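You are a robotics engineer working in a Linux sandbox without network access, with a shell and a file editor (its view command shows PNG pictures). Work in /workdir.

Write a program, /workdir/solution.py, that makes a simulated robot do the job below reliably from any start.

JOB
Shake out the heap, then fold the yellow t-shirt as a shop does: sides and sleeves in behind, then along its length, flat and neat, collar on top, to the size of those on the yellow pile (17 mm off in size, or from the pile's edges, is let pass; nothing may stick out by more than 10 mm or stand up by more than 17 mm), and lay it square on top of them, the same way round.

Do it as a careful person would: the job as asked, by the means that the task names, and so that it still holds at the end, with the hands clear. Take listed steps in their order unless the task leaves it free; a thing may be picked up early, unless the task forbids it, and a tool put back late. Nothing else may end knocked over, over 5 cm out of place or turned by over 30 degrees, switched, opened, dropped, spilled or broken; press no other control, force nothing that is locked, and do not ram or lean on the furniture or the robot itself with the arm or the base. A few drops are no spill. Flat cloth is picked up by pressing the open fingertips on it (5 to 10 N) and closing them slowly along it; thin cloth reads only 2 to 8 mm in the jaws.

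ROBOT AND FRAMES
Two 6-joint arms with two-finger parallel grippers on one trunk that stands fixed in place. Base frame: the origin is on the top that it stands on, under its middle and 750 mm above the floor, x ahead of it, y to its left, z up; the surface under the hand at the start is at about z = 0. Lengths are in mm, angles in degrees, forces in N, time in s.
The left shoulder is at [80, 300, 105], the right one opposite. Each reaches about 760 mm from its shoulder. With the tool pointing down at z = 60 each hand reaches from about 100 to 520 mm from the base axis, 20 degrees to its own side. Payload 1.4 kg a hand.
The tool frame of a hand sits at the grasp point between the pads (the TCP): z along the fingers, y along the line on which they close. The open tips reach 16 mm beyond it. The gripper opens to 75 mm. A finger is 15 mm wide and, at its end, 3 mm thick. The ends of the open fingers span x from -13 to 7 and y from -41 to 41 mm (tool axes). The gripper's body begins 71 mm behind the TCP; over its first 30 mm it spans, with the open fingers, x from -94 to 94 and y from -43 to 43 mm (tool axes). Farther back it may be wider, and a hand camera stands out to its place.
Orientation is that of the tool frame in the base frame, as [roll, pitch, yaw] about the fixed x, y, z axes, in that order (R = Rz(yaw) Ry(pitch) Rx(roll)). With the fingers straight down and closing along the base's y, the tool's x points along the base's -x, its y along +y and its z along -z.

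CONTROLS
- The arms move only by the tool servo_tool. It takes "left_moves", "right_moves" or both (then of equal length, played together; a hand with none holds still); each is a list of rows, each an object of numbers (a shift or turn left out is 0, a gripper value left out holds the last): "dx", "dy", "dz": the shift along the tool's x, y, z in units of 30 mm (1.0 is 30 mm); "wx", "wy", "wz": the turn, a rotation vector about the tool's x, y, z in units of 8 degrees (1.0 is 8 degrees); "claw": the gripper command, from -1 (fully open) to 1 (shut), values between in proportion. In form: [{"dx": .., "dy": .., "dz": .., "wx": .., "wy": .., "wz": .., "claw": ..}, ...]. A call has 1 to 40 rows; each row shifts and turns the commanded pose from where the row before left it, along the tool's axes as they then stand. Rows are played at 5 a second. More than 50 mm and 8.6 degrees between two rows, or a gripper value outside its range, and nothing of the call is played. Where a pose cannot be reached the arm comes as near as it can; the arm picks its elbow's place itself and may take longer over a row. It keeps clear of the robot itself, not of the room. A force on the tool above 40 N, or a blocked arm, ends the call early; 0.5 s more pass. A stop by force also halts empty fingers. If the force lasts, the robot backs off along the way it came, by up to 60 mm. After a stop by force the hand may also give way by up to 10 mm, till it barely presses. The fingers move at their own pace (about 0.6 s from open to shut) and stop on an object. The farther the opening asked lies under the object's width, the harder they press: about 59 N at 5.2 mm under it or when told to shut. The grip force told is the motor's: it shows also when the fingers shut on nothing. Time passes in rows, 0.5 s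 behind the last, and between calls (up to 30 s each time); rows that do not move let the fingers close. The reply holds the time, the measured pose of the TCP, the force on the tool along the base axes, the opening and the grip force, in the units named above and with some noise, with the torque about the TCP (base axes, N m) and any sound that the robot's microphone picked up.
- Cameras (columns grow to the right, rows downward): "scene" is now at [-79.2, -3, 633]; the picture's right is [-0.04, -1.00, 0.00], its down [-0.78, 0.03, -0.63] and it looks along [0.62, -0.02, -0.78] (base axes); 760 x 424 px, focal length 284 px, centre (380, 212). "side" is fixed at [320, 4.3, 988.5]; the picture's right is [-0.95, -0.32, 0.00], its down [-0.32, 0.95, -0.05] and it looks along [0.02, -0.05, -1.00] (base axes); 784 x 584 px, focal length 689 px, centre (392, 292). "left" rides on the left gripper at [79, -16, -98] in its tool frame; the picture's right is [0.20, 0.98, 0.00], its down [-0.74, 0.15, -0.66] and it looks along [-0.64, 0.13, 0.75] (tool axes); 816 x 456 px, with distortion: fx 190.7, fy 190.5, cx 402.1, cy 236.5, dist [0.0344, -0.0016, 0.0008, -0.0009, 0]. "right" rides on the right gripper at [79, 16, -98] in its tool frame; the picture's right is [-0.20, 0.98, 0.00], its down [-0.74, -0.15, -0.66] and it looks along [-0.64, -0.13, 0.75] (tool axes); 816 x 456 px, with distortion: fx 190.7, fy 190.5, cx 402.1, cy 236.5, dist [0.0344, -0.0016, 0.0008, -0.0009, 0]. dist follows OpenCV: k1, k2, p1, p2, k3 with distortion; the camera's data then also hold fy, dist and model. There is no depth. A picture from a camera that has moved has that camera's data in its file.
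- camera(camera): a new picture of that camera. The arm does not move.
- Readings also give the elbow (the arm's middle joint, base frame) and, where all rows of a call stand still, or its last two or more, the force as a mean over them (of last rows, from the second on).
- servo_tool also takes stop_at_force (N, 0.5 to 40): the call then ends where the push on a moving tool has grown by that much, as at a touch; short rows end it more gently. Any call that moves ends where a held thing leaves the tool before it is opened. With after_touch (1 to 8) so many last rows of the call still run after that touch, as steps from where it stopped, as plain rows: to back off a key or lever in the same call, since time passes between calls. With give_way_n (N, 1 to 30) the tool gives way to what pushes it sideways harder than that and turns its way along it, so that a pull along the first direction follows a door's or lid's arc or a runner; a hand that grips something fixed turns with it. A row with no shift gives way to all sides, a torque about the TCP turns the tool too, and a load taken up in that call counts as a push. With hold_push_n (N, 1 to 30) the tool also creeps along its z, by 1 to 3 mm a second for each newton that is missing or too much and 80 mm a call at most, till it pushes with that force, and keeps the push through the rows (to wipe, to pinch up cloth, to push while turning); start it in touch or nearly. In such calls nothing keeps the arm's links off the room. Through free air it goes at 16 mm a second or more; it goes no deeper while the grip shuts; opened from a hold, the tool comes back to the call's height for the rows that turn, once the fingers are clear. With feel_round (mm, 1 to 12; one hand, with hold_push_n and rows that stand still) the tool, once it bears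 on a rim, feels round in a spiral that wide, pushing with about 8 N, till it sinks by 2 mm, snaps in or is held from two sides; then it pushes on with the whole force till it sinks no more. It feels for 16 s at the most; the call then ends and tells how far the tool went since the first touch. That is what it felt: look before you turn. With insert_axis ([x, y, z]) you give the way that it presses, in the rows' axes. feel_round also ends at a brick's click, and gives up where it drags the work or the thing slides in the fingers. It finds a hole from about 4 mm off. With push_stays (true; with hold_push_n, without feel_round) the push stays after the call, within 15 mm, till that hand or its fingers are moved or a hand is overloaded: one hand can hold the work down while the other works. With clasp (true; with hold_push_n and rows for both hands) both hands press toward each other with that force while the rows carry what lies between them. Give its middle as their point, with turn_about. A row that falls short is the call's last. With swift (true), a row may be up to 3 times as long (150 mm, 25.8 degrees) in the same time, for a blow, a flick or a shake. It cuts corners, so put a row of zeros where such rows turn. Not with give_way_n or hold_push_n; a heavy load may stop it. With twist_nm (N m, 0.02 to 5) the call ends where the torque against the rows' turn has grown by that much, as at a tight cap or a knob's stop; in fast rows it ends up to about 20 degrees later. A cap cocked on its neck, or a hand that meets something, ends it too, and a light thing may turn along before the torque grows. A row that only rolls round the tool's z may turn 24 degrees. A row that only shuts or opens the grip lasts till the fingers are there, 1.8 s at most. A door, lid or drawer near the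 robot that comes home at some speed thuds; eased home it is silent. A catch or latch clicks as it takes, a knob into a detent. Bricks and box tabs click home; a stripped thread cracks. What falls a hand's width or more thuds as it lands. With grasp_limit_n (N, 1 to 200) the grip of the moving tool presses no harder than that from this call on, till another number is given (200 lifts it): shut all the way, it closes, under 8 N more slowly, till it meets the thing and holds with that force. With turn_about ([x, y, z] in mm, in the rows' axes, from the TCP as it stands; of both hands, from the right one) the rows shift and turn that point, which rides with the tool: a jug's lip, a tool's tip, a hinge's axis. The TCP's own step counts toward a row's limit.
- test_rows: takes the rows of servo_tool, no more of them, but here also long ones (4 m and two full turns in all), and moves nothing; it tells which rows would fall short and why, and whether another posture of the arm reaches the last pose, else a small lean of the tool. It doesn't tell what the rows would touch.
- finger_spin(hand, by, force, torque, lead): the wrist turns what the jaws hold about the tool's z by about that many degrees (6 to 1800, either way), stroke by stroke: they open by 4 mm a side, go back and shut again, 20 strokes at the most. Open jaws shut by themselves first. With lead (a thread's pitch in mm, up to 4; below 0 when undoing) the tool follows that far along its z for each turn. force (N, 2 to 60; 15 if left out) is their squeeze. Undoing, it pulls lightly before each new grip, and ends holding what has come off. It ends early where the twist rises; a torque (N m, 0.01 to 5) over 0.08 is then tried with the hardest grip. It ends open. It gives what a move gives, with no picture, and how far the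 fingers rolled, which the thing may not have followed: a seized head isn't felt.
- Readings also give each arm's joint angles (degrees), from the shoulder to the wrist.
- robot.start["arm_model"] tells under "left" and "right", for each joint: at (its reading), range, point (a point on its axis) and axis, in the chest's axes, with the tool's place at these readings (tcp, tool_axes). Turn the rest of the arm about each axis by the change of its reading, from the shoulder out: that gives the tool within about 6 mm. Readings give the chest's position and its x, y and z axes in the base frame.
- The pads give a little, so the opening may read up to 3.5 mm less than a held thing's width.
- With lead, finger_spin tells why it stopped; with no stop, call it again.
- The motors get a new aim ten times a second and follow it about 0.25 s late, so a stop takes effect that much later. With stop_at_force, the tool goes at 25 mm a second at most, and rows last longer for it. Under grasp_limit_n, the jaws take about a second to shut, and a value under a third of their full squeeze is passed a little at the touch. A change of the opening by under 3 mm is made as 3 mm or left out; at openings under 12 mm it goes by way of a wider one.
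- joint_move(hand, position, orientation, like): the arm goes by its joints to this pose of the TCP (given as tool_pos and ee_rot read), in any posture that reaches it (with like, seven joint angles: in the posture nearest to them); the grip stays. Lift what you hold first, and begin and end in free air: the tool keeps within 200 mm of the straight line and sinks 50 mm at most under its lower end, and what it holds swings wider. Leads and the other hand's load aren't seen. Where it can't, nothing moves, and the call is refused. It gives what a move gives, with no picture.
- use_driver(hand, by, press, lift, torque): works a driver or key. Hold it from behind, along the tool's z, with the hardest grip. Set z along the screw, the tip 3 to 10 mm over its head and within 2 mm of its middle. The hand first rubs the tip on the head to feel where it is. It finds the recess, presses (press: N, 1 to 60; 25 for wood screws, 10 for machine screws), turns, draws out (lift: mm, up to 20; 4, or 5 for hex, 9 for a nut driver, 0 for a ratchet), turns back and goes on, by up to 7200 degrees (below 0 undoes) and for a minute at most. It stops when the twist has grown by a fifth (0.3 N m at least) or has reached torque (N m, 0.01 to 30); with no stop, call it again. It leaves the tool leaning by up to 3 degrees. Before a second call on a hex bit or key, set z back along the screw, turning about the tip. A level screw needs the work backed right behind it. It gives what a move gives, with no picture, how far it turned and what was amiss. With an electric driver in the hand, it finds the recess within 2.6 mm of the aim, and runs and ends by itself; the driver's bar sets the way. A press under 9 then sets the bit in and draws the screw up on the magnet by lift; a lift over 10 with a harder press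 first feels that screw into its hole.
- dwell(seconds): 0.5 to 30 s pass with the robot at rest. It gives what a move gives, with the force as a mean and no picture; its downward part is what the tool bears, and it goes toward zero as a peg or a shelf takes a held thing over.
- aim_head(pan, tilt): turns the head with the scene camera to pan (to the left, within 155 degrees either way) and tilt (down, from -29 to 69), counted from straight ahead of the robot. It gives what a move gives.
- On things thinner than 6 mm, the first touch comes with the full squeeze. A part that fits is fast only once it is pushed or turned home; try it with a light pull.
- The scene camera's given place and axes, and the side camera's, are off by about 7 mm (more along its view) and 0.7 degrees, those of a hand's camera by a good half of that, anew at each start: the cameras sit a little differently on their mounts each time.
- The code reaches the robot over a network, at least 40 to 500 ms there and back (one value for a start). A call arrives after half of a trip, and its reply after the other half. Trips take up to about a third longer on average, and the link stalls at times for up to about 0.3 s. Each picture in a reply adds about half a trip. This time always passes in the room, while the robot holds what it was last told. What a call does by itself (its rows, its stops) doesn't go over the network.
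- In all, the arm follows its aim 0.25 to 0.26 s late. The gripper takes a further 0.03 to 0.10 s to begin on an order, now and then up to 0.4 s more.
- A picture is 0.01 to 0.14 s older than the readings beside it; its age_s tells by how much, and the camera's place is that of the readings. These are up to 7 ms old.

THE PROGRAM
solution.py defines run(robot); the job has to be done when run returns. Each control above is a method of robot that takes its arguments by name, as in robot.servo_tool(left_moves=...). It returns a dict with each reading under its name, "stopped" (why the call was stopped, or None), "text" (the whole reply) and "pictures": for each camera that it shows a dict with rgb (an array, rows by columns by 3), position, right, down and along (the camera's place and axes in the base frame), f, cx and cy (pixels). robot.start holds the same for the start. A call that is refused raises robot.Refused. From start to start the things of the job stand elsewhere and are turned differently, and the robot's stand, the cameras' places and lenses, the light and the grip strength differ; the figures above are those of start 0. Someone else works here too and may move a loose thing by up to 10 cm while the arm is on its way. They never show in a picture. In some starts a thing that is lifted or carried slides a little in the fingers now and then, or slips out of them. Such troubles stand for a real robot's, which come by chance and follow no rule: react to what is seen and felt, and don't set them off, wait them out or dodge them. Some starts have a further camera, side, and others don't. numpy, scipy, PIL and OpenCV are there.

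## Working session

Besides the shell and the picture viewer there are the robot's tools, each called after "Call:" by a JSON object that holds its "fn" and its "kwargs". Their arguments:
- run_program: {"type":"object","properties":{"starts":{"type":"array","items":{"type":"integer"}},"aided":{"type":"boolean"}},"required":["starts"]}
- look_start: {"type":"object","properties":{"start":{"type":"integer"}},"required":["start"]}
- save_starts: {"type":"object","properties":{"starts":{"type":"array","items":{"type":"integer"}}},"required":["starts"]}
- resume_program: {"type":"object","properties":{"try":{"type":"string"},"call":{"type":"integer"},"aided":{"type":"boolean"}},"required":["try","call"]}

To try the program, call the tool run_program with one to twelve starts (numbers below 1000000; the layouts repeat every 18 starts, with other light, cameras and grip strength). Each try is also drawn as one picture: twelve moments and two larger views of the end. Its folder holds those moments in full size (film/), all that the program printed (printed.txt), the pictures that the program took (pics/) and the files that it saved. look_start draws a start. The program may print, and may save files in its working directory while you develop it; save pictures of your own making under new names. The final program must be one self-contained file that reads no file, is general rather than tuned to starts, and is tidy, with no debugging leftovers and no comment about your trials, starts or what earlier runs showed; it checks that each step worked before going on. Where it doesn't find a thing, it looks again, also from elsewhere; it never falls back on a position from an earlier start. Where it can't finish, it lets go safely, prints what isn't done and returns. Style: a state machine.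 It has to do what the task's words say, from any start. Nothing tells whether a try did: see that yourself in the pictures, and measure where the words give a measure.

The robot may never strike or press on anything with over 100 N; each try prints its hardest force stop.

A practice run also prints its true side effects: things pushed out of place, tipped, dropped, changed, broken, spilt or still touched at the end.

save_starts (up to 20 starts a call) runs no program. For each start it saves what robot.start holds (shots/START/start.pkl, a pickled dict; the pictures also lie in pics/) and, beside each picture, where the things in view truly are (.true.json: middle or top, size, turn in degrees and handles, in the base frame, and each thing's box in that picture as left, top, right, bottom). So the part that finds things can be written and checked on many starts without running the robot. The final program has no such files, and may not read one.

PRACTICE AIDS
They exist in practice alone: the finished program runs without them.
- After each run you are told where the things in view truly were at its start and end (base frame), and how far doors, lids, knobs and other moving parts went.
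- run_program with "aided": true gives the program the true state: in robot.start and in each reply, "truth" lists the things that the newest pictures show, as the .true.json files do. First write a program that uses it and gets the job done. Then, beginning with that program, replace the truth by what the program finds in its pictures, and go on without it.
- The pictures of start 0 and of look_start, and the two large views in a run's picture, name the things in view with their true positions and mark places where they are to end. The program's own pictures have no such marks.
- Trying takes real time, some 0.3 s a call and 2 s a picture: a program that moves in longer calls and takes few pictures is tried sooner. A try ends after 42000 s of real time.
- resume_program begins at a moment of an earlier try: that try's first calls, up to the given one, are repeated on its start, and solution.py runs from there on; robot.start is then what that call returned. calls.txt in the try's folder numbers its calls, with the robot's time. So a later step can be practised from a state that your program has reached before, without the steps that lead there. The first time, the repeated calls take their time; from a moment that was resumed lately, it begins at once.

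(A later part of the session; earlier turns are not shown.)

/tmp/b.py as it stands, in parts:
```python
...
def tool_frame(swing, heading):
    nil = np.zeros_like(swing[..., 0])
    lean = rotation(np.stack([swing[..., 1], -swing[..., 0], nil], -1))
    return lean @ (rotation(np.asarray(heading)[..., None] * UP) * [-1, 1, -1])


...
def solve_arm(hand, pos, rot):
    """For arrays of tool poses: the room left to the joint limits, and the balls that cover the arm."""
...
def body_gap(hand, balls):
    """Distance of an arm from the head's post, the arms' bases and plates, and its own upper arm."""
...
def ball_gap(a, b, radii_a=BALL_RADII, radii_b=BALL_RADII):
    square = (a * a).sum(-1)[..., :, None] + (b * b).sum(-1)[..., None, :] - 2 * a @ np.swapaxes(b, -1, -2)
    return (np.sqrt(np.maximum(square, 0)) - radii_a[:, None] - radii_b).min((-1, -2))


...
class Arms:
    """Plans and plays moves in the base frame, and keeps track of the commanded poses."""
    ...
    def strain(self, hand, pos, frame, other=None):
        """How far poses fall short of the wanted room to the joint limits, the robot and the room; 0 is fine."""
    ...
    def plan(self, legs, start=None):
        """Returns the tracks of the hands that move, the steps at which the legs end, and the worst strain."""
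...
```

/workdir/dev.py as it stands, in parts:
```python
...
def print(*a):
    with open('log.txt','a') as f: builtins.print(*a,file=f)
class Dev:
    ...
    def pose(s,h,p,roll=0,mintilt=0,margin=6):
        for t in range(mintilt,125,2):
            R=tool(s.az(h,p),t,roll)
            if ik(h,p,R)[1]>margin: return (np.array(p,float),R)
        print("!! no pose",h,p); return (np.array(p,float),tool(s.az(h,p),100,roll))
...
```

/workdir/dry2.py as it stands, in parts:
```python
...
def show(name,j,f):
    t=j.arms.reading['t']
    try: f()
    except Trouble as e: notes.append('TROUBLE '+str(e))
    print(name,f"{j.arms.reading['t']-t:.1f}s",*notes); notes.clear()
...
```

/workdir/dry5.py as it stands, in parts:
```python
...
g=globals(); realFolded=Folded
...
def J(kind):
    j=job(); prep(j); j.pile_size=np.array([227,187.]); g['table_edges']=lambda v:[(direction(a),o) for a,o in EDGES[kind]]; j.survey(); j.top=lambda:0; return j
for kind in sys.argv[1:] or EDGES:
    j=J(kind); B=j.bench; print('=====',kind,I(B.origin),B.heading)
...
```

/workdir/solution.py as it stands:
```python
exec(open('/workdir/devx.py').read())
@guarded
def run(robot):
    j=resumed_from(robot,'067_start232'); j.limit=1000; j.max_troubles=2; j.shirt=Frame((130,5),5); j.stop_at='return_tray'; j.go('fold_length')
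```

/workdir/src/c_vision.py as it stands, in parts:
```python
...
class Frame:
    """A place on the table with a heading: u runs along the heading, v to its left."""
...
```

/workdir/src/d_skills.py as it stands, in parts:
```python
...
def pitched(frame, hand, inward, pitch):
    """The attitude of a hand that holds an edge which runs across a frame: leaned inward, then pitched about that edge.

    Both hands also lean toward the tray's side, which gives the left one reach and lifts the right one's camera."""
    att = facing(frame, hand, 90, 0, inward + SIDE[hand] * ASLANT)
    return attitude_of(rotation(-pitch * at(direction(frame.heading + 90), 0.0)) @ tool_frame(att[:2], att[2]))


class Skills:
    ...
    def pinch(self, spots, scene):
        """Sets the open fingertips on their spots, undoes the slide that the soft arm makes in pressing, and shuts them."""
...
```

```bash
cd /workdir; grep -v TRUTH runs/068_start232/log.txt | awk '/^= fold_length t/,/^= clear_pile/' | cut -c1-250 | head -150; grep -E "^= .*(TROUBLE|retry|strip|crowd|END)|stopped in" runs/068_start232/log.txt | cut -c1-300
```

```text
= fold_length t=0 #0
 #1 [2s t=] camera side  [[131,-23,25],[141,13,27],[440,16,15],[451,67,24]] n[541,53,2] open 0.49 top 40.0
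 #2 [3s t=210.4] aim_head  
 #3 [4s t=] camera scene  [[131,-23,25],[141,13,27],[440,16,15],[451,67,24]] n[541,53,2] open 0.49 top 40.0
=   strip [435, 82, 8] [116, -2] [[79, -79], [83, -82], [80, -85], [79, -91]]
=   crowding [1.3, 2.0, 1.4]
 #4 [8s t=216.0]    | l19 [122,58,52] e[-206,-262,-177] a[26,2,4] F[1,-3,1] g37.5/0 | r19 [135,-60,52] e[-195,261,-177] a[26,-2,-4] F[-1,-1,-1] g36.8/0
 #5 [9s t=] camera left 
 #6 [9s t=] camera right 
    match left [119, 59] offset [0, -18] level 0 moved 18
    match right [134, -60] offset [-14, 2] level 0 moved 14
 #7 [16s t=218.1]    | l6 [125,31,23] e[6,-28,-28] a[-3,-26,-100] F[1,1,7] g37.5/0 | r6 [122,-57,25] e[-12,2,-26] a[-9,39,116] F[-1,-8,17] g36.8/0
    match left [119, 59] offset [2, -16] level 2 moved 2
    match right [134, -60] offset [-12, -3] level 4 moved 5
 #8 [21s t=219.1]    | l2 [123,40,34] e[4,-1,23] a[-2,-31,-100] F[1,-2,0] g37.5/0 | r2 [120,-58,38] e[-1,0,26] a[-9,39,116] F[0,0,-2] g36.8/0
 #9 [29s t=220.9]    | l6 [127,34,22] e[9,-7,-12] a[-2,-31,-100] F[-1,0,6] g37.5/0 | r6 [122,-62,26] e[1,-3,-12] a[-8,44,116] F[-2,-6,10] g36.8/0
 #10 [84s t=227.9]    | l4 [124,38,24] e[3,-5,10] a[-2,-31,-100] F[0,0,3] g3.2/54 | r4 [124,-58,24] e[2,5,8] a[-9,39,116] F[-1,0,3] g3.7/9
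 #11 [115s t=231.9]    | l16 [356,73,125] e[243,21,112] a[-2,-31,-100] F[-5,1,-3] g3.2/54 | r16 [355,-28,124] e[233,37,108] a[-9,39,116] F[-1,-1,0] g3.7/9
 #12 [116s t=] camera side  [[366,18,112],[365,37,123],[372,9,15],[380,60,25]] n[472,51,2] open 0.28 top 126.0
 #13 [118s t=] camera left 
 #14 [120s t=] camera right 
=   corners [[372, 91], [353, -85]] across [58, -59]
 #15 [132s t=233.7]    | l4 [436,92,75] e[81,17,-47] a[1,-32,-89] F[-3,1,1] g3.2/54 | r4 [426,-17,78] e[69,10,-46] a[2,42,105] F[-2,-2,0] g3.7/9
 #16 [133s t=] camera side  [[443,22,65],[444,55,75],[373,9,14],[386,57,18]] n[472,51,2] open 0.25 top 75.0
 #17 [134s t=] camera left 
 #18 [136s t=] camera right 
=   corners [[373, 95], [363, -82]] across [58, -59]
 #19 [154s t=236.5]    | l9 [494,104,120] e[59,12,47] a[5,-35,-89] F[-4,1,-2] g22.3/0 | r9 [489,-4,119] e[62,13,43] a[-1,38,105] F[-5,-2,-2] g22.3/0
 #20 [154s t=237.5]    | l2 [417,89,87] e[-74,-15,-29] a[5,-35,-89] F[5,-2,1] g44.4/0 | r2 [410,-29,93] e[-80,-23,-27] a[3,41,105] F[5,2,1] g44.4/0
 #21 [168s t=239.6]    | l8 [421,84,27] e[8,-4,-59] a[5,-35,-89] F[0,1,6] g44.4/0 | r8 [413,-24,33] e[6,7,-60] a[3,41,105] F[-1,-1,5] g44.4/0
 #22 [199s t=246.8]    | l33 [333,318,230] e[-81,230,220] a[5,-35,-89] F[1,1,0] g44.4/0 | r33 [330,-319,232] e[-77,-288,218] a[3,41,105] F[-1,0,-1] g44.4/0
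= flatten t=246.8 #22
 #23 [199s t=] camera side  [[489,34,2],[492,61,2],[375,8,14],[388,53,15]] n[474,52,2] open 0.25 top 36.0
 #24 [200s t=] camera scene  [[489,34,2],[492,61,2],[375,8,14],[388,53,15]] n[474,52,2] open 0.25 top 36.0
 #25 [202s t=249.7]    | r10 [338,70,93] e[8,390,-137] a[26,-2,-4] F[-1,-3,0] g44.4/0
 #26 [215s t=251.8]    | r8 [337,72,28] e[1,2,-63] a[13,7,29] F[3,2,7] g44.4/0
 #27 [278s t=261.5]    | r40 [460,91,43] e[124,21,31] a[13,7,29] F[5,6,1] g44.4/0
 #28 [282s t=264.3]    | r11 [332,-320,230] e[-128,-410,185] a[22,16,29] F[-2,1,-2] g44.4/0
= check_folded t=264.3 #28
 #29 [282s t=] camera side  [[490,33,2],[492,63,2],[374,8,8],[389,53,15]] n[474,51,2] open 0.25 top 34.0
 #30 [283s t=] camera scene  [[490,33,2],[492,63,2],[374,8,8],[389,53,15]] n[474,51,2] open 0.25 top 34.0
=   bundle [209, 170, 188] [386, 33] misfit [-4, -15] bulge 4
= fetch_tray t=264.3 #30
 #31 [284s t=266.2]    | l5 [272,318,398] e[-58,-2,168] a[26,2,4] F[0,0,-4] g44.4/0 | r5 [273,-318,400] e[-57,2,170] a[26,-2,-4] F[0,-3,-4] g44.4/0
 #32 [285s t=267.8] aim_head  
 #33 [285s t=] camera scene  [[490,33,2],[492,63,2],[374,8,8],[389,53,15]] n[474,51,2] open 0.25 top 34.0
 #34 [287s t=270.8]    | r11 [369,-561,73] e[99,-241,-327] a[62,-6,-5] F[0,-2,-1] g21.9/0
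 #35 [288s t=] camera right 
 #36 [290s t=272.5]    | r5 [367,-554,30] e[-3,9,-40] a[29,32,26] F[1,0,1] g21.9/0
 #37 [291s t=273.5]    | r2 [367,-551,27] e[2,2,2] a[22,29,26] F[-1,-1,0] g6.0/48
 #38 [296s t=276.7]    | r13 [395,-336,25] e[32,211,0] a[20,27,26] F[-3,-1,-2] g5.1/26
 #39 [298s t=277.6]    | r2 [389,-326,25] e[1,0,-1] a[0,16,0] F[4,-1,0] g5.1/26
 #40 [299s t=279.2]    | r5 [390,-346,148] e[10,-31,122] a[0,16,0] F[-3,1,-3] g16.1/0
 #41 [300s t=281.2]    | l7 [271,318,400] e[1,-2,0] a[62,6,5] F[0,0,-1] g44.4/0 | r7 [270,-320,399] e[-118,26,249] a[8,16,0] F[0,-2,-3] g16.1/0
 #42 [301s t=282.5] aim_head  
 #43 [302s t=] camera scene  [[490,33,2],[492,63,2],[374,8,8],[389,53,15]] n[474,51,2] open 0.25 top 34.0
=   tray [-28, -8] 7 twist 0
 #44 [304s t=285.1]    | r9 [382,-348,74] e[112,-28,-326] a[62,-6,-5] F[0,0,1] g22.1/0
 #45 [304s t=] camera right 
 #46 [305s t=286.0]    | r1 [378,-324,69] e[-3,25,-1] a[-2,16,1] F[3,-1,2] g22.1/0
 #47 [306s t=] camera right 
 #48 [308s t=287.7]    | r5 [378,-320,52] e[1,4,-18] a[-2,16,1] F[4,-3,14] g22.3/2
 #49 [309s t=288.5]    | r1 [377,-318,72] e[0,3,48] a[-2,16,1] F[-2,1,-3] g22.1/0
 #50 [311s t=290.0]    | r5 [379,-327,28] e[2,-6,-42] a[-2,16,1] F[1,0,0] g22.1/0
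 #51 [312s t=291.1]    | r2 [379,-327,27] e[1,2,2] a[-2,16,1] F[-4,-1,2] g4.4/46
 #52 [314s t=292.4]    | r1 [387,-321,27] e[10,2,2] a[-2,16,1] F[-7,1,0] g5.1/27
 #53 [315s t=293.2]    | r1 [388,-319,27] e[0,-3,1] a[0,16,-6] F[0,-2,1] g5.1/27
 #54 [316s t=294.8]    | r5 [390,-336,150] e[0,-24,124] a[0,16,-6] F[1,0,-1] g16.1/0
 #55 [317s t=297.0]    | l8 [271,318,400] e[1,-2,0] a[62,6,5] F[-1,0,-1] g44.4/0 | r8 [270,-319,398] e[-119,17,248] a[8,16,-6] F[0,2,-4] g16.1/0
 #56 [318s t=298.1] aim_head  
 #57 [318s t=] camera scene  [[490,33,2],[492,63,2],[374,8,8],[389,53,15]] n[474,51,2] open 0.25 top 34.0
=   tray [-7, 1] -1 twist -6
= sight_pile t=298.1 #57
 #58 [319s t=299.1]    | l1 [271,318,400] e[1,-2,0] a[62,6,5] F[0,0,-1] g44.4/0 | r1 [269,-319,399] e[-1,1,-1] a[62,-6,-5] F[0,0,-1] g16.1/0
 #59 [319s t=] camera scene  [[490,33,2],[492,63,2],[374,8,8],[389,53,15]] n[474,51,2] open 0.25 top 34.0
 #60 [322s t=302.9]    | r15 [422,-271,286] e[152,49,-114] a[62,-6,-5] F[-1,0,-1] g19.1/0
 #61 [323s t=] camera right 
 #62 [326s t=308.0]    | r22 [393,-266,139] e[-29,5,-143] a[31,12,-92] F[0,0,1] g0.0/39
 #63 [327s t=309.8]    | r6 [394,-265,61] e[2,1,-77] a[5,20,88] F[1,0,2] g0.0/39
 #64 [328s t=] camera scene  [[490,33,2],[492,63,2],[374,8,8],[389,53,15]] n[474,51,2] open 0.25 top 34.0
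 #65 [329s t=310.9]    | r2 [392,-265,127] e[0,1,71] a[5,20,88] F[-1,-2,-2] g0.0/39
=   felt right [3, -6] -2
 #66 [331s t=313.8]    | r12 [331,-317,231] e[-61,-50,105] a[5,20,88] F[-3,1,-4] g0.0/39
 #67 [334s t=317.9]    | l14 [403,-161,141] e[133,-481,-259] a[62,6,5] F[-1,1,-1] g0.0/42
 #68 [336s t=319.7]    | l6 [403,-165,64] e[6,-2,-74] a[5,-44,-94] F[2,-2,4] g0.0/41
 #69 [336s t=] camera scene  [[490,33,2],[492,63,2],[374,8,8],[389,53,15]] n[474,51,2] open 0.25 top 34.0
 #70 [338s t=320.8]    | l2 [400,-163,127] e[3,-1,72] a[2,-40,-94] F[6,-6,3] g0.0/41
=   felt left [6, -3] 1
 #71 [340s t=323.9]    | l13 [335,319,230] e[-62,482,105] a[3,-42,-94] F[2,-1,-1] g0.0/42
= stack t=323.9 #71
 #72 [341s t=325.3] aim_head  
 #73 [341s t=] camera scene  [[490,33,2],[492,63,2],[374,8,8],[389,53,15]] n[474,51,2] open 0.25 top 34.0
=   fold end [-104, 62]
=   fold end [-103, -61]
 #74 [346s t=330.3]    | l16 [284,63,67] e[-46,-257,-163] a[26,2,4] F[2,-1,1] g63.7/0 | r16 [284,-41,67] e[-46,279,-163] a[26,-2,-4] F[-2,0,1] g63.7/0
 #75 [346s t=] camera left 
 #76 [347s t=] camera right 
    match left [278, 82] offset [6, -10] level 2 moved 8
    match right [295, -40] offset [-9, -4] level 1 moved 3
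 #77 [349s t=332.3]   stopped in row 5 (left hand): the force on the tool passed its limit at 40 N (the readings are from after the stop); the commanded pose is now the measured one | l5 [287,69,36] e[8,4,-28] a[28,-37,-95] F[0,0,-2] g63.5/0 | r5 [28
   >> stopped in row 5 (left hand): the force on the tool passed its limit at 40 N (the readings are from after the stop); the commanded pose is now the measured one
=   retry a move was stopped
 #78 [355s t=333.5]    | l3 [286,70,99] e[-1,1,63] a[31,-41,-95] F[0,0,-2] g29.4/0 | r3 [288,-43,100] e[1,0,64] a[27,27,104] F[0,0,-3] g29.7/0
 #79 [359s t=336.9]    | l14 [330,318,230] e[43,249,129] a[24,-33,-95] F[-2,-2,-3] g29.4/0 | r14 [329,-320,229] e[42,-278,128] a[31,31,112] F[-2,0,-2] g29.7/0
 #80 [360s t=] camera scene  [[490,33,2],[492,63,2],[374,8,8],[389,53,15]] n[474,51,2] open 0.25 top 34.0
=   fold end [-106, 61]
=   fold end [-104, -60]
 #81 [363s t=341.2]    | l17 [279,81,64] e[-51,-239,-166] a[26,2,4] F[0,0,2] g64.2/0 | r17 [295,-38,65] e[-35,282,-165] a[26,-2,-4] F[-2,-4,-1] g63.7/0
 #82 [364s t=] camera left 
 #83 [364s t=] camera right 
    match left [280, 81] offset [4, -10] level 2 moved 11
    match right [295, -39] offset [-9, -4] level 1 moved 10
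 #84 [366s t=343.1]    | l5 [286,68,36] e[7,-13,-29] a[27,-37,-96] F[-6,5,11] g63.9/0 | r5 [287,-43,31] e[-9,-5,-34] a[27,27,103] F[-1,-3,5] g63.7/0
 #85 [366s t=343.9]    | l1 [286,68,36] e[2,-3,9] a[31,-41,-96] F[-4,3,6] g63.9/0 | r1 [287,-43,31] e[0,0,4] a[27,27,103] F[-3,-2,9] g63.5/0
    match left [280, 81] offset [4, -9] level 3 moved 2
    match right [295, -39] offset [-8, 0] level -3 moved 5
 #86 [367s t=344.7]    | l1 [282,72,44] e[-2,2,17] a[31,-41,-96] F[-1,-1,-2] g64.2/0 | r1 [286,-46,40] e[-1,-3,17] a[27,27,103] F[0,1,-2] g63.7/0
 #87 [368s t=346.1]    | l4 [286,70,36] e[2,-1,-12] a[31,-41,-96] F[-2,-1,5] g63.9/0 | r4 [289,-38,30] e[3,5,-12] a[27,27,103] F[-3,-2,9] g63.5/0
 #88 [437s t=353.3]    | l7 [299,74,29] e[15,2,1] a[31,-41,-96] F[-1,1,1] g7.8/11 | r7 [302,-35,23] e[15,3,0] a[27,27,103] F[0,0,1] g8.3/14
=   across [64, -61]
= TROUBLE Blocked no clear way for the arm | line ['move']
 #89 [452s t=354.9]    | l3 [298,78,87] e[0,1,62] a[31,-41,-96] F[-2,2,-2] g29.9/0 | r3 [302,-39,80] e[0,-1,61] a[27,27,103] F[1,2,-2] g30.1/0
 #90 [457s t=358.0]    | l13 [332,321,229] e[34,244,140] a[24,-34,-96] F[-2,0,-3] g29.9/0 | r13 [329,-320,229] e[27,-282,145] a[34,34,103] F[0,1,-1] g30.1/0
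= clear_pile t=358.0 #90
= fold_length t=608.8 #220
 #221 [1806s t=] camera side  [[134,2,23],[132,22,24],[475,-18,17],[490,47,19]] n[545,33,3] open 0.46 top 39.0
 #222 [1807s t=] camera scene  [[134,2,23],[132,22,24],[475,-18,17],[490,47,19]] n[545,33,3] open 0.46 top 39.0
=   strip [428, 73, 5] [120, -1] [[69, -68], [75, -73], [78, -80], [81, -91]]
= TROUBLE Spoilt the sides are not folded in as they should be | line ['take', 'hem_ends']
= STOP
= END t=608.8 real 1807
=   strip [435, 82, 8] [116, -2] [[79, -79], [83, -82], [80, -85], [79, -91]]
=   crowding [1.3, 2.0, 1.4]
 #77 [349s t=332.3]   stopped in row 5 (left hand): the force on the tool passed its limit at 40 N (the readings are from after the stop); the commanded pose is now the measured one | l5 [287,69,36] e[8,4,-28] a[28,-37,-95] F[0,0,-2] g63.5/0 | r5 [288,-42,36] e[5,1,-29] a[27,27,104] F[0,0,-1] g63.7/
   >> stopped in row 5 (left hand): the force on the tool passed its limit at 40 N (the readings are from after the stop); the commanded pose is now the measured one
=   retry a move was stopped
= TROUBLE Blocked no clear way for the arm | line ['move']
=   crowding [0.2]
=   retry the fingers hold too little
=   crowding [0.7, 0.3]
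=   crowding [0.0]
=   strip [428, 73, 5] [120, -1] [[69, -68], [75, -73], [78, -80], [81, -91]]
= TROUBLE Spoilt the sides are not folded in as they should be | line ['take', 'hem_ends']
= END t=608.8 real 1807
```

```bash
cd /workdir && cat dry4.py | head -60; cat dry2.py | head -40; cat fake.py
```

```text
exec(open('/workdir/dry2.py').read().split("if __name__")[0])
import fake
class Floor(Fake):
    floor=14.
    def rd(s):
        d=super().rd()
        for h in s.p:
            f=s.floor[h] if isinstance(s.floor,dict) else s.floor
            d[h+'_tool_pos'][2]=max(d[h+'_tool_pos'][2],f)
        return d
Fake=Floor
def prep(j):
    j.side=lambda:None; j.peek=lambda *a:None; j.look=lambda *a:D(ignore=lambda p:0,cloth=0,shows=lambda m,p:np.abs(j.shirt.local(p)[...,1])<110); j.picture=lambda *a:None; j.match=lambda *a:0
    pr=j.press
    def press(spots):
        j.robot.floor={h:spots[h].touch if h in spots else 0 for h in HANDS}; g=pr(spots); j.robot.floor=0; return g
    j.press=press
    mv=j.arms.move
    def move(legs,**k): mv(legs,**k); notes.append(str([I(j.arms.att[h]) for h in HANDS]).replace(' ',''))
    if VERB: j.arms.move=move
VERB=0
if __name__=='__main__':
 for hx,hy,off in ((120,12,((3,-20),(0,-10))),(120,0,((0,0),(0,0))),(112,-10,((-12,-8),(-10,8))),(135,0,((5,10),(5,-10)))):
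    j=job(); prep(j); j.pile=Frame((392,-225),1); j.pile_size=np.array([227,187.]); j.shirt=Frame((hx,hy),1)
    j.offset={h:np.array(o,float) for h,o in zip(HANDS,off)}
    globals()['Spread']=lambda sc,f,h:D(frame=f,length=430,half=88,shape=D(edge=lambda ax,sg,*k:[82*sg if ax else 0]))
    def take(f,*a):
        sp=f(None); j.pinch(sp,None); return sp
    j.take=take; j.shoulder_corner=lambda h,f,g:np.array([358,92*SIDE[h]])
    show('len',j,j.fold_length)
    j.find_pile=lambda:(None,D(frame=j.pile,shape=D(marks=np.array([[45,0]]))))
    j.offset={h:np.array(o,float) for h,o in zip(HANDS,off)}
    show('sight',j,j.sight_pile)
    j.shirt=Frame((hx+272,5),181)
    g=globals(); g['Folded']=lambda sc,f,h:D(frame=f); g['lying']=lambda *a:D(edge=lambda ax,sg,*k:[88*sg if ax else -108])
    j.take=lambda f,*a:j.pinch(f(None),None)
    show('stack',j,j.stack)
 j=job(); prep(j); j.arms.gap=dict(left=0.,right=0.); j.arms.move([j.along_hem(420,146,490,82)]); j.half_span=146; show('spread',j,j.spread)
import sys,os; sys.path.insert(0,'/workdir')
from fake import Fake
os.makedirs('/tmp/f_start0',exist_ok=True); os.chdir('/tmp/f_start0'); open('log.txt','w')
exec(open('/workdir/devx.py').read())
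plan=Arms.plan; notes=[]
def plan2(s,legs,start=None):
    out=plan(s,legs,start)
    if out[2]>0.45:
        o=f'STRAIN {out[2]:.2f}'
        for h,t in out[0].items():
            fr=tool_frame(t[:,3:5],t[:,5]); sl,B=solve_arm(h,t[:,:3],fr); st=s.strain(h,t[:,:3],fr); k=st.argmax()
            if st[k]>0.4: o+=f' [{h} {k}/{len(t)} {I(t[k,:6])} slack {sl[k]:.0f} body {body_gap(h,B)[k]:.0f}]'
        notes.append(o)
    return out
Arms.plan=plan2
class D:
    def __init__(s,**k): s.__dict__.update(k)
    def tip(s,*a): return s.t
    def extent(s,a): return s.t[1],0
def job():
    r=Fake((396,297,113),(398,-297,119),40); j=Job(r); j.pile=Frame((310,-395)); j.pile_size=np.array([224,186.])
    j.edges=[(direction(a),o) for a,o in ((0,555),(90,425),(180,200),(-90,900))]; j.arms.walls=j.edges[1:3]
    j.match=lambda *a:None; j.arms.move([j.rest()]); return j
def show(name,j,f):
    t=j.arms.reading['t']
    try: f()
    except Trouble as e: notes.append('TROUBLE '+str(e))
    print(name,f"{j.arms.reading['t']-t:.1f}s",*notes); notes.clear()
def tip_take(j,dx=0,dy=0):
    def take(f):
        h=OTHER[j.holder]; side=SIDE[j.holder]
        j.pinch(j.spots(BASE,{h:(282+dx,side*(14+dy),side*51)},42.),None)
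    return take
if __name__=='__main__':
  for L in (200,260,320,420,520):
    for v in (0,):
        j=job(); j.holder='left'; j.holds_end=True; j.arms.move([Leg({'left':Goal(np.array([300,50,30.]),attitude(-40),0.)},free=True)])
        j.look_at_hanging=lambda h:D(t=(v,550-L)); j.take=tip_take(j,20,30); show(f'hang {L} {v}',j,j.hang)
        if L>220:
            j.tauten=lambda *a:j.arms.move([j.abreast(400,230,490)]) or 230; show('  stretch',j,j.stretch); show('  trade',j,j.trade); show('  stretch',j,j.stretch)
"""dry run of solution.py: kinematics only"""
import sys,numpy as np
from scipy.spatial.transform import Rotation as R_
class Fake:
    class Refused(Exception): pass
    def __init__(s,l=(232,203,85),r=(230,-202,85),gap=4,truth=None):
        s.p={'left':np.array(l,float),'right':np.array(r,float)}; s.R={h:R_.from_euler('xyz',[180,0,180],degrees=True).as_matrix() for h in s.p}; s.g={h:gap for h in s.p}; s.t=0; s.truth=truth; s.start=s.rd()
    def rd(s):
        d=dict(t=round(s.t,1),stopped=None,text='',pictures={},truth=s.truth)
        for h in s.p: d.update({h+'_tool_pos':s.p[h].tolist(),h+'_ee_rot':R_.from_matrix(s.R[h]).as_euler('xyz',degrees=True).tolist(),h+'_finger_gap':round(s.g[h],1),h+'_grip_force':30,h+'_joint angles':[0]*7,h+'_wrist_force':[0,0,0]})
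        return d
    def servo_tool(s,**k):
        for h in s.p:
            for row in k.get(h+'_moves',[]):
                d=np.array([row[x] for x in('dx','dy','dz')])*30; w=np.array([row[x] for x in('wx','wy','wz')])*8
                m=3 if k.get('swift') else 1
                assert np.linalg.norm(d)<=50*m and np.linalg.norm(w)<=8.6*m,(d,w)
                s.p[h]=s.p[h]+s.R[h]@d; s.R[h]=s.R[h]@R_.from_rotvec(w,degrees=True).as_matrix(); s.g[h]=max(4,(1-row['claw'])*37.5)
        s.t+=0.5+0.2*max(len(k.get(h+'_moves',[])) for h in s.p); return s.rd()
    def __getattr__(s,n): return lambda **k: s.rd()
if __name__=='__main__':
    import os; os.makedirs('/tmp/f_start0',exist_ok=True); os.chdir('/tmp/f_start0'); open('log.txt','w')
    ns={}; exec(open('/workdir/solution.py').read(),ns)
    try: ns['run'](Fake(*eval(sys.argv[1]) if len(sys.argv)>1 else ()))
    finally: print(open('log.txt').read())
```

```bash
cd /workdir && cat > mc.py <<'E'
"""Monte Carlo of the crowded two-hand moves: mc.py stack|len N seed"""
import sys,os; os.chdir('/workdir'); ARGS=sys.argv[1:]; sys.argv=['x']; sys.path.insert(0,'/workdir')
exec(open('/workdir/dry5.py').read().split("for kind in sys")[0])
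mv=Arms.move; worst=[]
def why(s,out):
    P={h:solve_arm(h,t[:,:3],tool_frame(t[:,3:5],t[:,5])) for h,t in out[0].items()}; o=''
    if len(P)==2:
        gg=ball_gap(P['left'][1],P['right'][1]); k=gg[1:].argmin()+1; M=np.linalg.norm(P['left'][1][k][:,None]-P['right'][1][k],axis=-1)-BALL_RADII[:,None]-BALL_RADII
        if gg[k]<8: o+=f" arms {gg[k]:.0f}@{k}/{out[1]} balls {I(np.unravel_index(M.argmin(),M.shape))}"
    for h,(sl,Bl) in P.items():
        b=body_gap(h,Bl); t=(Bl[...,3:,2]-BALL_RADII[3:]).min(-1)
        for n,v,lim in (('slack',sl,3),('body',b,8),('table',t,8)):
            if v.min()<lim: o+=f' {h[0]}-{n} {v.min():.0f}@{v.argmin()}/{out[1]}'
    return o.replace(', ',',')
def plan3(s,legs,start=None):
    out=plan(s,legs,start); plans.append(out); return out
plans=[]; Arms.plan=plan3
def move(s,legs,**k):
    plans.clear()
    try: mv(s,legs,**k)
    finally:
        b=min(plans,key=lambda p:p[2])
        if b[2]>0.8: notes.append(f'\n     {sys._getframe(1).f_code.co_name} {b[2]:.1f}'+why(s,b))
Arms.move=move
rng=np.random.default_rng(int(ARGS[2]))
for n in range(int(ARGS[1])):
    j=J('plain'); off={h:rng.normal(0,9,2)+[0,-5*SIDE[h]] for h in HANDS}; j.offset=dict(off); j.level={h:rng.normal(0,4) for h in HANDS}
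    def take(f,*a):
        sp=f(None); j.pinch(sp,None); return sp
    j.take=take
    if ARGS[0]=='stack':
        e=rng.uniform(80,98); pose=(rng.normal(380,10),rng.normal(5,18),180+rng.normal(2,5))
        j.pile=Frame((392+rng.normal(0,8),-220+rng.normal(0,8)),rng.normal(0,4)); j.on_pile=({h:off[h]+rng.normal(0,6,2) for h in HANDS},{h:rng.normal(0,4) for h in HANDS})
        if n==0: e=85; pose=(386,33,188); j.offset=off=dict(left=np.array([4.,-9]),right=np.array([-8.,0])); j.pile=Frame((385,-214),-1); j.on_pile=(dict(left=np.array([6.,-3]),right=np.array([3.,-6])),dict(left=1,right=-2))
        j.shirt=Frame(pose[:2],pose[2]); g['Folded']=lambda sc,f,h:D(frame=f); g['lying']=lambda *a:D(edge=lambda ax,sg,*k:[e*sg if ax else -105])
        show(f'{I(pose)} e{e:.0f} {I(list(off.values()))}',j,j.stack)
    else:
        e=rng.uniform(76,88); pose=(rng.normal(124,11),rng.normal(-3,12),rng.normal(2,4)); j.shirt=Frame(pose[:2],pose[2])
        g['Spread']=lambda sc,f,h:D(frame=f,length=430,half=88,shape=D(edge=lambda ax,sg,*k:[e*sg if ax else 0],width=lambda *a:176)); j.shoulder_corner=lambda h,f,g:np.array([358,92*SIDE[h]])
        show(f'{I(pose)} e{e:.0f} {I(list(off.values()))}',j,j.fold_length)
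    sys.stdout.flush()
E
export OMP_NUM_THREADS=1 OPENBLAS_NUM_THREADS=1; (timeout 280 python mc.py stack 25 1 > /tmp/m1.txt 2>&1 & timeout 280 python mc.py len 20 1 > /tmp/m2.txt 2>&1; wait); cat /tmp/m1.txt; echo; cat /tmp/m2.txt
```

```text
[386, 33, 188] e85 [[4, -9], [-8, 0]] 7.6s 
     stack 2.9 r-slack -11@43/[3,13,22,43] r-body 1@43/[3,13,22,43] r-table -19@43/[3,13,22,43] TROUBLE no clear way for the arm
[378, -3, 183] e93 [[-2, -5], [-2, 17]] 19.7s
[381, 6, 179] e89 [[2, -4], [-11, -1]] 19.6s
[382, -3, 183] e95 [[0, -16], [-3, 5]] 19.2s
[368, 21, 185] e84 [[-3, -18], [-1, 1]] 20.1s
[379, 17, 188] e96 [[-20, -6], [0, -8]] 11.2s 
     stack 3.5 r-slack 2@1/[3,10,16,22,26] TROUBLE no clear way for the arm
[365, -39, 185] e95 [[0, -5], [-6, 9]] 6.7s 
     stack 2.5 r-slack -10@38/[3,13,22,38] r-body -25@38/[3,13,22,38] r-table -11@38/[3,13,22,38] TROUBLE no clear way for the arm
[369, 31, 182] e81 [[3, -7], [-8, 2]] 7.1s 
     stack 2.2 r-slack -8@43/[3,13,22,43] r-table -4@43/[3,13,22,43] TROUBLE no clear way for the arm
[380, 21, 181] e98 [[-10, -13], [-4, 20]] 20.0s
[386, 29, 184] e93 [[1, -5], [2, -10]] 21.3s
[382, 15, 177] e90 [[-4, 6], [9, -19]] 19.2s
[376, 1, 180] e90 [[-3, 0], [-6, 3]] 19.0s
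[383, -20, 186] e97 [[-10, -12], [3, 9]] 19.8s
[387, -3, 178] e81 [[6, -8], [3, 2]] 7.1s 
     stack 2.7 r-slack -11@41/[3,13,22,41] r-table -18@41/[3,13,22,41] TROUBLE no clear way for the arm
[411, -8, 178] e91 [[0, -5], [8, -3]] 6.5s 
     stack 1.4 r-slack -2@41/[3,13,22,41] TROUBLE no clear way for the arm
[381, 19, 183] e86 [[4, -3], [-6, -8]] 19.2s
[394, -6, 178] e92 [[1, -8], [13, 5]] 20.1s
[391, 5, 184] e95 [[-3, -7], [-9, -3]] 11.4s 
     stack 4.6 r-slack 3@3/[3,9,15,21,25] TROUBLE no clear way for the arm
[389, 5, 174] e83 [[-12, -9], [2, 11]] 19.2s
[385, 18, 193] e86 [[9, -12], [0, 5]] 21.9s
[391, 15, 178] e87 [[1, 9], [0, 14]] 11.4s 
     stack 1.1 r-slack -0@42/[3,13,22,42] 
     stack 3.4 r-slack -2@1/[3,10,16,22,26] TROUBLE no clear way for the arm
[389, 12, 188] e83 [[7, -17], [-5, 1]] 21.3s 
     stack 1.0
[377, 23, 179] e85 [[8, -4], [-1, 6]] 19.8s
[389, 11, 180] e84 [[0, -15], [-10, 0]] 21.1s
[387, -3, 183] e93 [[2, 12], [0, 17]] 7.2s 
     stack 1.9 r-slack -6@42/[3,13,22,42] r-table 6@42/[3,13,22,42] TROUBLE no clear way for the arm

[130, 1, 3] e86 [[3, 2], [3, -7]] 24.4s
[121, -12, 1] e78 [[0, 0], [-7, 4]] 24.1s
[119, 0, 3] e82 [[0, -7], [12, 14]] 23.9s
[106, -1, 2] e82 [[19, -15], [-3, 23]] 23.3s
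[118, 4, 6] e85 [[-11, -11], [-1, -4]] 24.5s 
     press 1.1 l-body 2@4/[2,4] 
     pinch 0.9 l-body 2@0/[1,2,3]
[124, -18, 1] e86 [[3, -12], [7, 0]] 23.7s
[132, -23, 3] e84 [[0, -3], [-9, -5]] 23.7s
[108, -4, 0] e87 [[11, -8], [-7, 12]] 24.6s 
     hover 0.9 
     press 0.9 r-body 2@4/[2,4] 
     press 1.0 r-body 1@1/[1] 
     pinch 0.9 r-body 1@0/[1,2,3]
[124, 2, 4] e78 [[7, -3], [-15, -6]] 23.7s
[124, -20, 3] e84 [[8, -3], [-1, 3]] 25.2s
[107, 18, 2] e78 [[-6, 3], [-1, 11]] 24.8s 
     press 1.2 l-body 1@4/[2,4]
[129, -15, 5] e81 [[-6, -4], [-2, 13]] 23.9s 
     press 0.8 l-body 3@4/[2,4] 
     pinch 0.8 l-body 3@1/[1,2,3]
[130, -13, 0] e78 [[14, -19], [-22, 11]] 24.8s 
     press 1.0 r-body 0@4/[2,4] 
     press 0.9 r-body 0@0/[1] 
     pinch 0.9 r-body 2@0/[1,2,3]
[114, -3, -2] e87 [[-3, 0], [-4, 8]] 23.7s
[129, 0, -3] e85 [[-10, 8], [0, 5]] 23.9s
[126, -29, 2] e86 [[8, -10], [-10, -3]] 24.4s
[126, -10, 1] e88 [[8, -7], [-6, 7]] 23.9s
[111, 5, 7] e79 [[-1, -4], [0, 7]] 4.1s 
     hover 1.2 arms 6@31/[27,31] balls [3,3] 
     press 1.6 arms 5@3/[2,4] balls [3,3] l-body -11@4/[2,4] TROUBLE no clear way for the arm
[125, -22, 3] e86 [[4, -4], [-8, 31]] 23.7s
[126, 4, -2] e83 [[-4, 6], [9, -19]] 23.5s
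```

```bash
cd /workdir && cat > /tmp/sc.py <<'E'
import os; os.chdir('/workdir')
import sys; sys.argv=['x']; sys.path.insert(0,'/workdir')
exec(open('/workdir/dry5.py').read().split("for kind in sys")[0])
j=J('plain'); P=range(20,75,5); print(list(P))
for z in (275,245):
 for hand,y in (('right',-270),('right',-300),('left',-150)):
  for lean in (26,32):
    for x in (225,240,255,270,285):
        print(z,hand,y,lean,x,' '.join(f"{float(j.arms.strain(hand,np.array([x,y,z],float),(lambda a:tool_frame(a[:2],a[2]))(pitched(BASE,hand,lean,p)))):4.1f}" for p in P))
E
python /tmp/sc.py
```

```text
[20, 25, 30, 35, 40, 45, 50, 55, 60, 65, 70]
275 right -270 26 225  2.0  1.4  0.7  0.1  0.2  0.3  0.0  0.0  0.0  0.0  0.0
275 right -270 26 240  1.8  1.2  0.5  0.0  0.1  0.6  0.8  0.7  0.2  0.0  0.0
275 right -270 26 255  1.6  1.0  0.3  0.0  0.0  0.4  0.9  1.2  1.3  1.3  1.0
275 right -270 26 270  1.5  0.8  0.0  0.0  0.0  0.1  0.7  1.2  1.6  1.8  1.9
275 right -270 26 285  1.3  0.6  0.0  0.0  0.0  0.0  0.3  0.9  1.4  1.8  2.1
275 right -270 32 225  2.2  1.6  0.9  0.5  1.3  2.1  2.6  2.9  2.7  1.3  0.0
275 right -270 32 240  2.0  1.3  0.7  0.0  0.8  1.6  2.3  2.9  3.3  3.5  3.5
275 right -270 32 255  1.8  1.1  0.4  0.0  0.3  1.1  1.9  2.5  3.1  3.5  3.8
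275 right -270 32 270  1.6  0.9  0.2  0.0  0.0  0.5  1.3  2.0  2.6  3.2  3.6
275 right -270 32 285  1.5  0.7  0.0  0.0  0.0  0.0  0.7  1.5  2.1  2.7  3.1
275 right -300 26 225  2.5  1.9  1.3  0.7  1.3  2.1  2.8  3.4  3.8  3.5  0.9
275 right -300 26 240  2.3  1.7  1.0  0.4  0.8  1.6  2.4  3.0  3.6  4.1  4.4
275 right -300 26 255  2.1  1.4  0.7  0.1  0.2  1.1  1.9  2.6  3.2  3.7  4.2
275 right -300 26 270  1.9  1.2  0.5  0.0  0.0  0.5  1.3  2.1  2.7  3.3  3.8
275 right -300 26 285  1.7  1.0  0.2  0.0  0.0  0.0  0.7  1.5  2.2  2.7  3.2
275 right -300 32 225  3.0  2.5  2.0  1.6  1.1  0.8  1.1  2.2  4.2  7.9  7.2
275 right -300 32 240  2.7  2.2  1.6  1.0  0.5  0.5  0.8  1.0  0.8  1.2  2.0
275 right -300 32 255  2.5  1.9  1.2  0.6  0.0  0.3  0.9  1.3  1.6  1.7  1.7
275 right -300 32 270  2.3  1.6  0.9  0.2  0.0  0.0  0.6  1.2  1.7  2.1  2.3
275 right -300 32 285  2.0  1.3  0.6  0.0  0.0  0.0  0.2  0.8  1.4  1.9  2.3
275 left -150 26 225  0.2  0.0  0.0  0.0  0.0  0.0  0.0  0.0  0.0  0.0  0.0
275 left -150 26 240  0.4  0.0  0.0  0.0  0.0  0.0  0.0  0.0  0.0  0.0  0.0
275 left -150 26 255  0.6  0.0  0.0  0.0  0.0  0.0  0.0  0.0  0.0  0.0  0.0
275 left -150 26 270  0.9  0.2  0.0  0.0  0.0  0.0  0.0  0.0  0.0  0.0  0.0
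275 left -150 26 285  1.1  0.4  0.0  0.0  0.0  0.0  0.0  0.0  0.0  0.0  0.0
275 left -150 32 225  0.0  0.0  0.0  0.0  0.0  0.0  0.0  0.0  0.0  0.0  0.0
275 left -150 32 240  0.0  0.0  0.0  0.0  0.0  0.0  0.0  0.0  0.0  0.0  0.0
275 left -150 32 255  0.0  0.0  0.0  0.0  0.0  0.0  0.0  0.0  0.0  0.0  0.0
275 left -150 32 270  0.0  0.0  0.0  0.0  0.0  0.0  0.0  0.0  0.0  0.0  0.0
275 left -150 32 285  0.0  0.0  0.0  0.0  0.0  0.0  0.0  0.0  0.0  0.0  0.0
245 right -270 26 225  1.2  0.6  0.0  0.2  0.6  0.7  0.3  0.0  0.0  0.0  0.0
245 right -270 26 240  0.9  0.3  0.0  0.0  0.5  1.0  1.2  1.0  0.5  0.0  0.0
245 right -270 26 255  0.7  0.1  0.0  0.0  0.2  0.8  1.3  1.6  1.6  1.5  1.2
245 right -270 26 270  0.6  0.0  0.0  0.0  0.0  0.4  1.0  1.5  1.9  2.1  2.2
245 right -270 26 285  0.4  0.0  0.0  0.0  0.0  0.0  0.6  1.2  1.7  2.0  2.3
245 right -270 32 225  1.4  0.8  0.2  1.1  1.8  2.5  3.0  3.3  3.0  1.5  0.0
245 right -270 32 240  1.1  0.5  0.0  0.5  1.3  2.1  2.7  3.3  3.6  3.8  3.7
245 right -270 32 255  0.9  0.3  0.0  0.0  0.7  1.5  2.3  2.9  3.4  3.8  4.1
245 right -270 32 270  0.7  0.0  0.0  0.0  0.1  0.9  1.7  2.4  3.0  3.4  3.8
245 right -270 32 285  0.5  0.0  0.0  0.0  0.0  0.3  1.1  1.8  2.4  2.9  3.4
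245 right -300 26 225  1.7  1.1  0.6  1.0  1.8  2.6  3.3  3.8  4.1  3.8  0.9
245 right -300 26 240  1.4  0.8  0.3  0.4  1.3  2.1  2.8  3.4  4.0  4.4  4.6
245 right -300 26 255  1.2  0.6  0.0  0.0  0.7  1.5  2.3  3.0  3.5  4.0  4.4
245 right -300 26 270  1.0  0.3  0.0  0.0  0.1  0.9  1.7  2.4  3.0  3.6  4.0
245 right -300 26 285  0.8  0.1  0.0  0.0  0.0  0.3  1.1  1.8  2.5  3.0  3.5
245 right -300 32 225  2.2  1.7  1.3  0.8  0.5  0.7  1.1  2.2  4.2  7.9  6.5
245 right -300 32 240  1.9  1.3  0.8  0.3  0.4  0.9  1.2  1.3  1.1  1.2  2.0
245 right -300 32 255  1.6  1.0  0.4  0.0  0.0  0.7  1.2  1.7  1.9  2.0  1.9
245 right -300 32 270  1.3  0.7  0.1  0.0  0.0  0.3  1.0  1.5  2.0  2.3  2.6
245 right -300 32 285  1.1  0.4  0.0  0.0  0.0  0.0  0.5  1.2  1.7  2.2  2.6
245 left -150 26 225  0.0  0.0  0.0  0.0  0.0  0.0  0.0  0.0  0.0  0.0  0.0
245 left -150 26 240  0.0  0.0  0.0  0.0  0.0  0.0  0.0  0.0  0.0  0.0  0.0
245 left -150 26 255  0.0  0.0  0.0  0.0  0.0  0.0  0.0  0.0  0.0  0.0  0.0
245 left -150 26 270  0.0  0.0  0.0  0.0  0.0  0.0  0.0  0.0  0.0  0.0  0.0
245 left -150 26 285  0.0  0.0  0.0  0.0  0.0  0.0  0.0  0.0  0.0  0.0  0.0
245 left -150 32 225  0.0  0.0  0.0  0.0  0.0  0.0  0.0  0.0  0.0  0.0  0.0
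245 left -150 32 240  0.0  0.0  0.0  0.0  0.0  0.0  0.0  0.0  0.0  0.0  0.0
245 left -150 32 255  0.0  0.0  0.0  0.0  0.0  0.0  0.0  0.0  0.0  0.0  0.0
245 left -150 32 270  0.0  0.0  0.0  0.0  0.0  0.0  0.0  0.0  0.0  0.0  0.0
245 left -150 32 285  0.0  0.0  0.0  0.0  0.0  0.0  0.0  0.0  0.0  0.0  0.0
```

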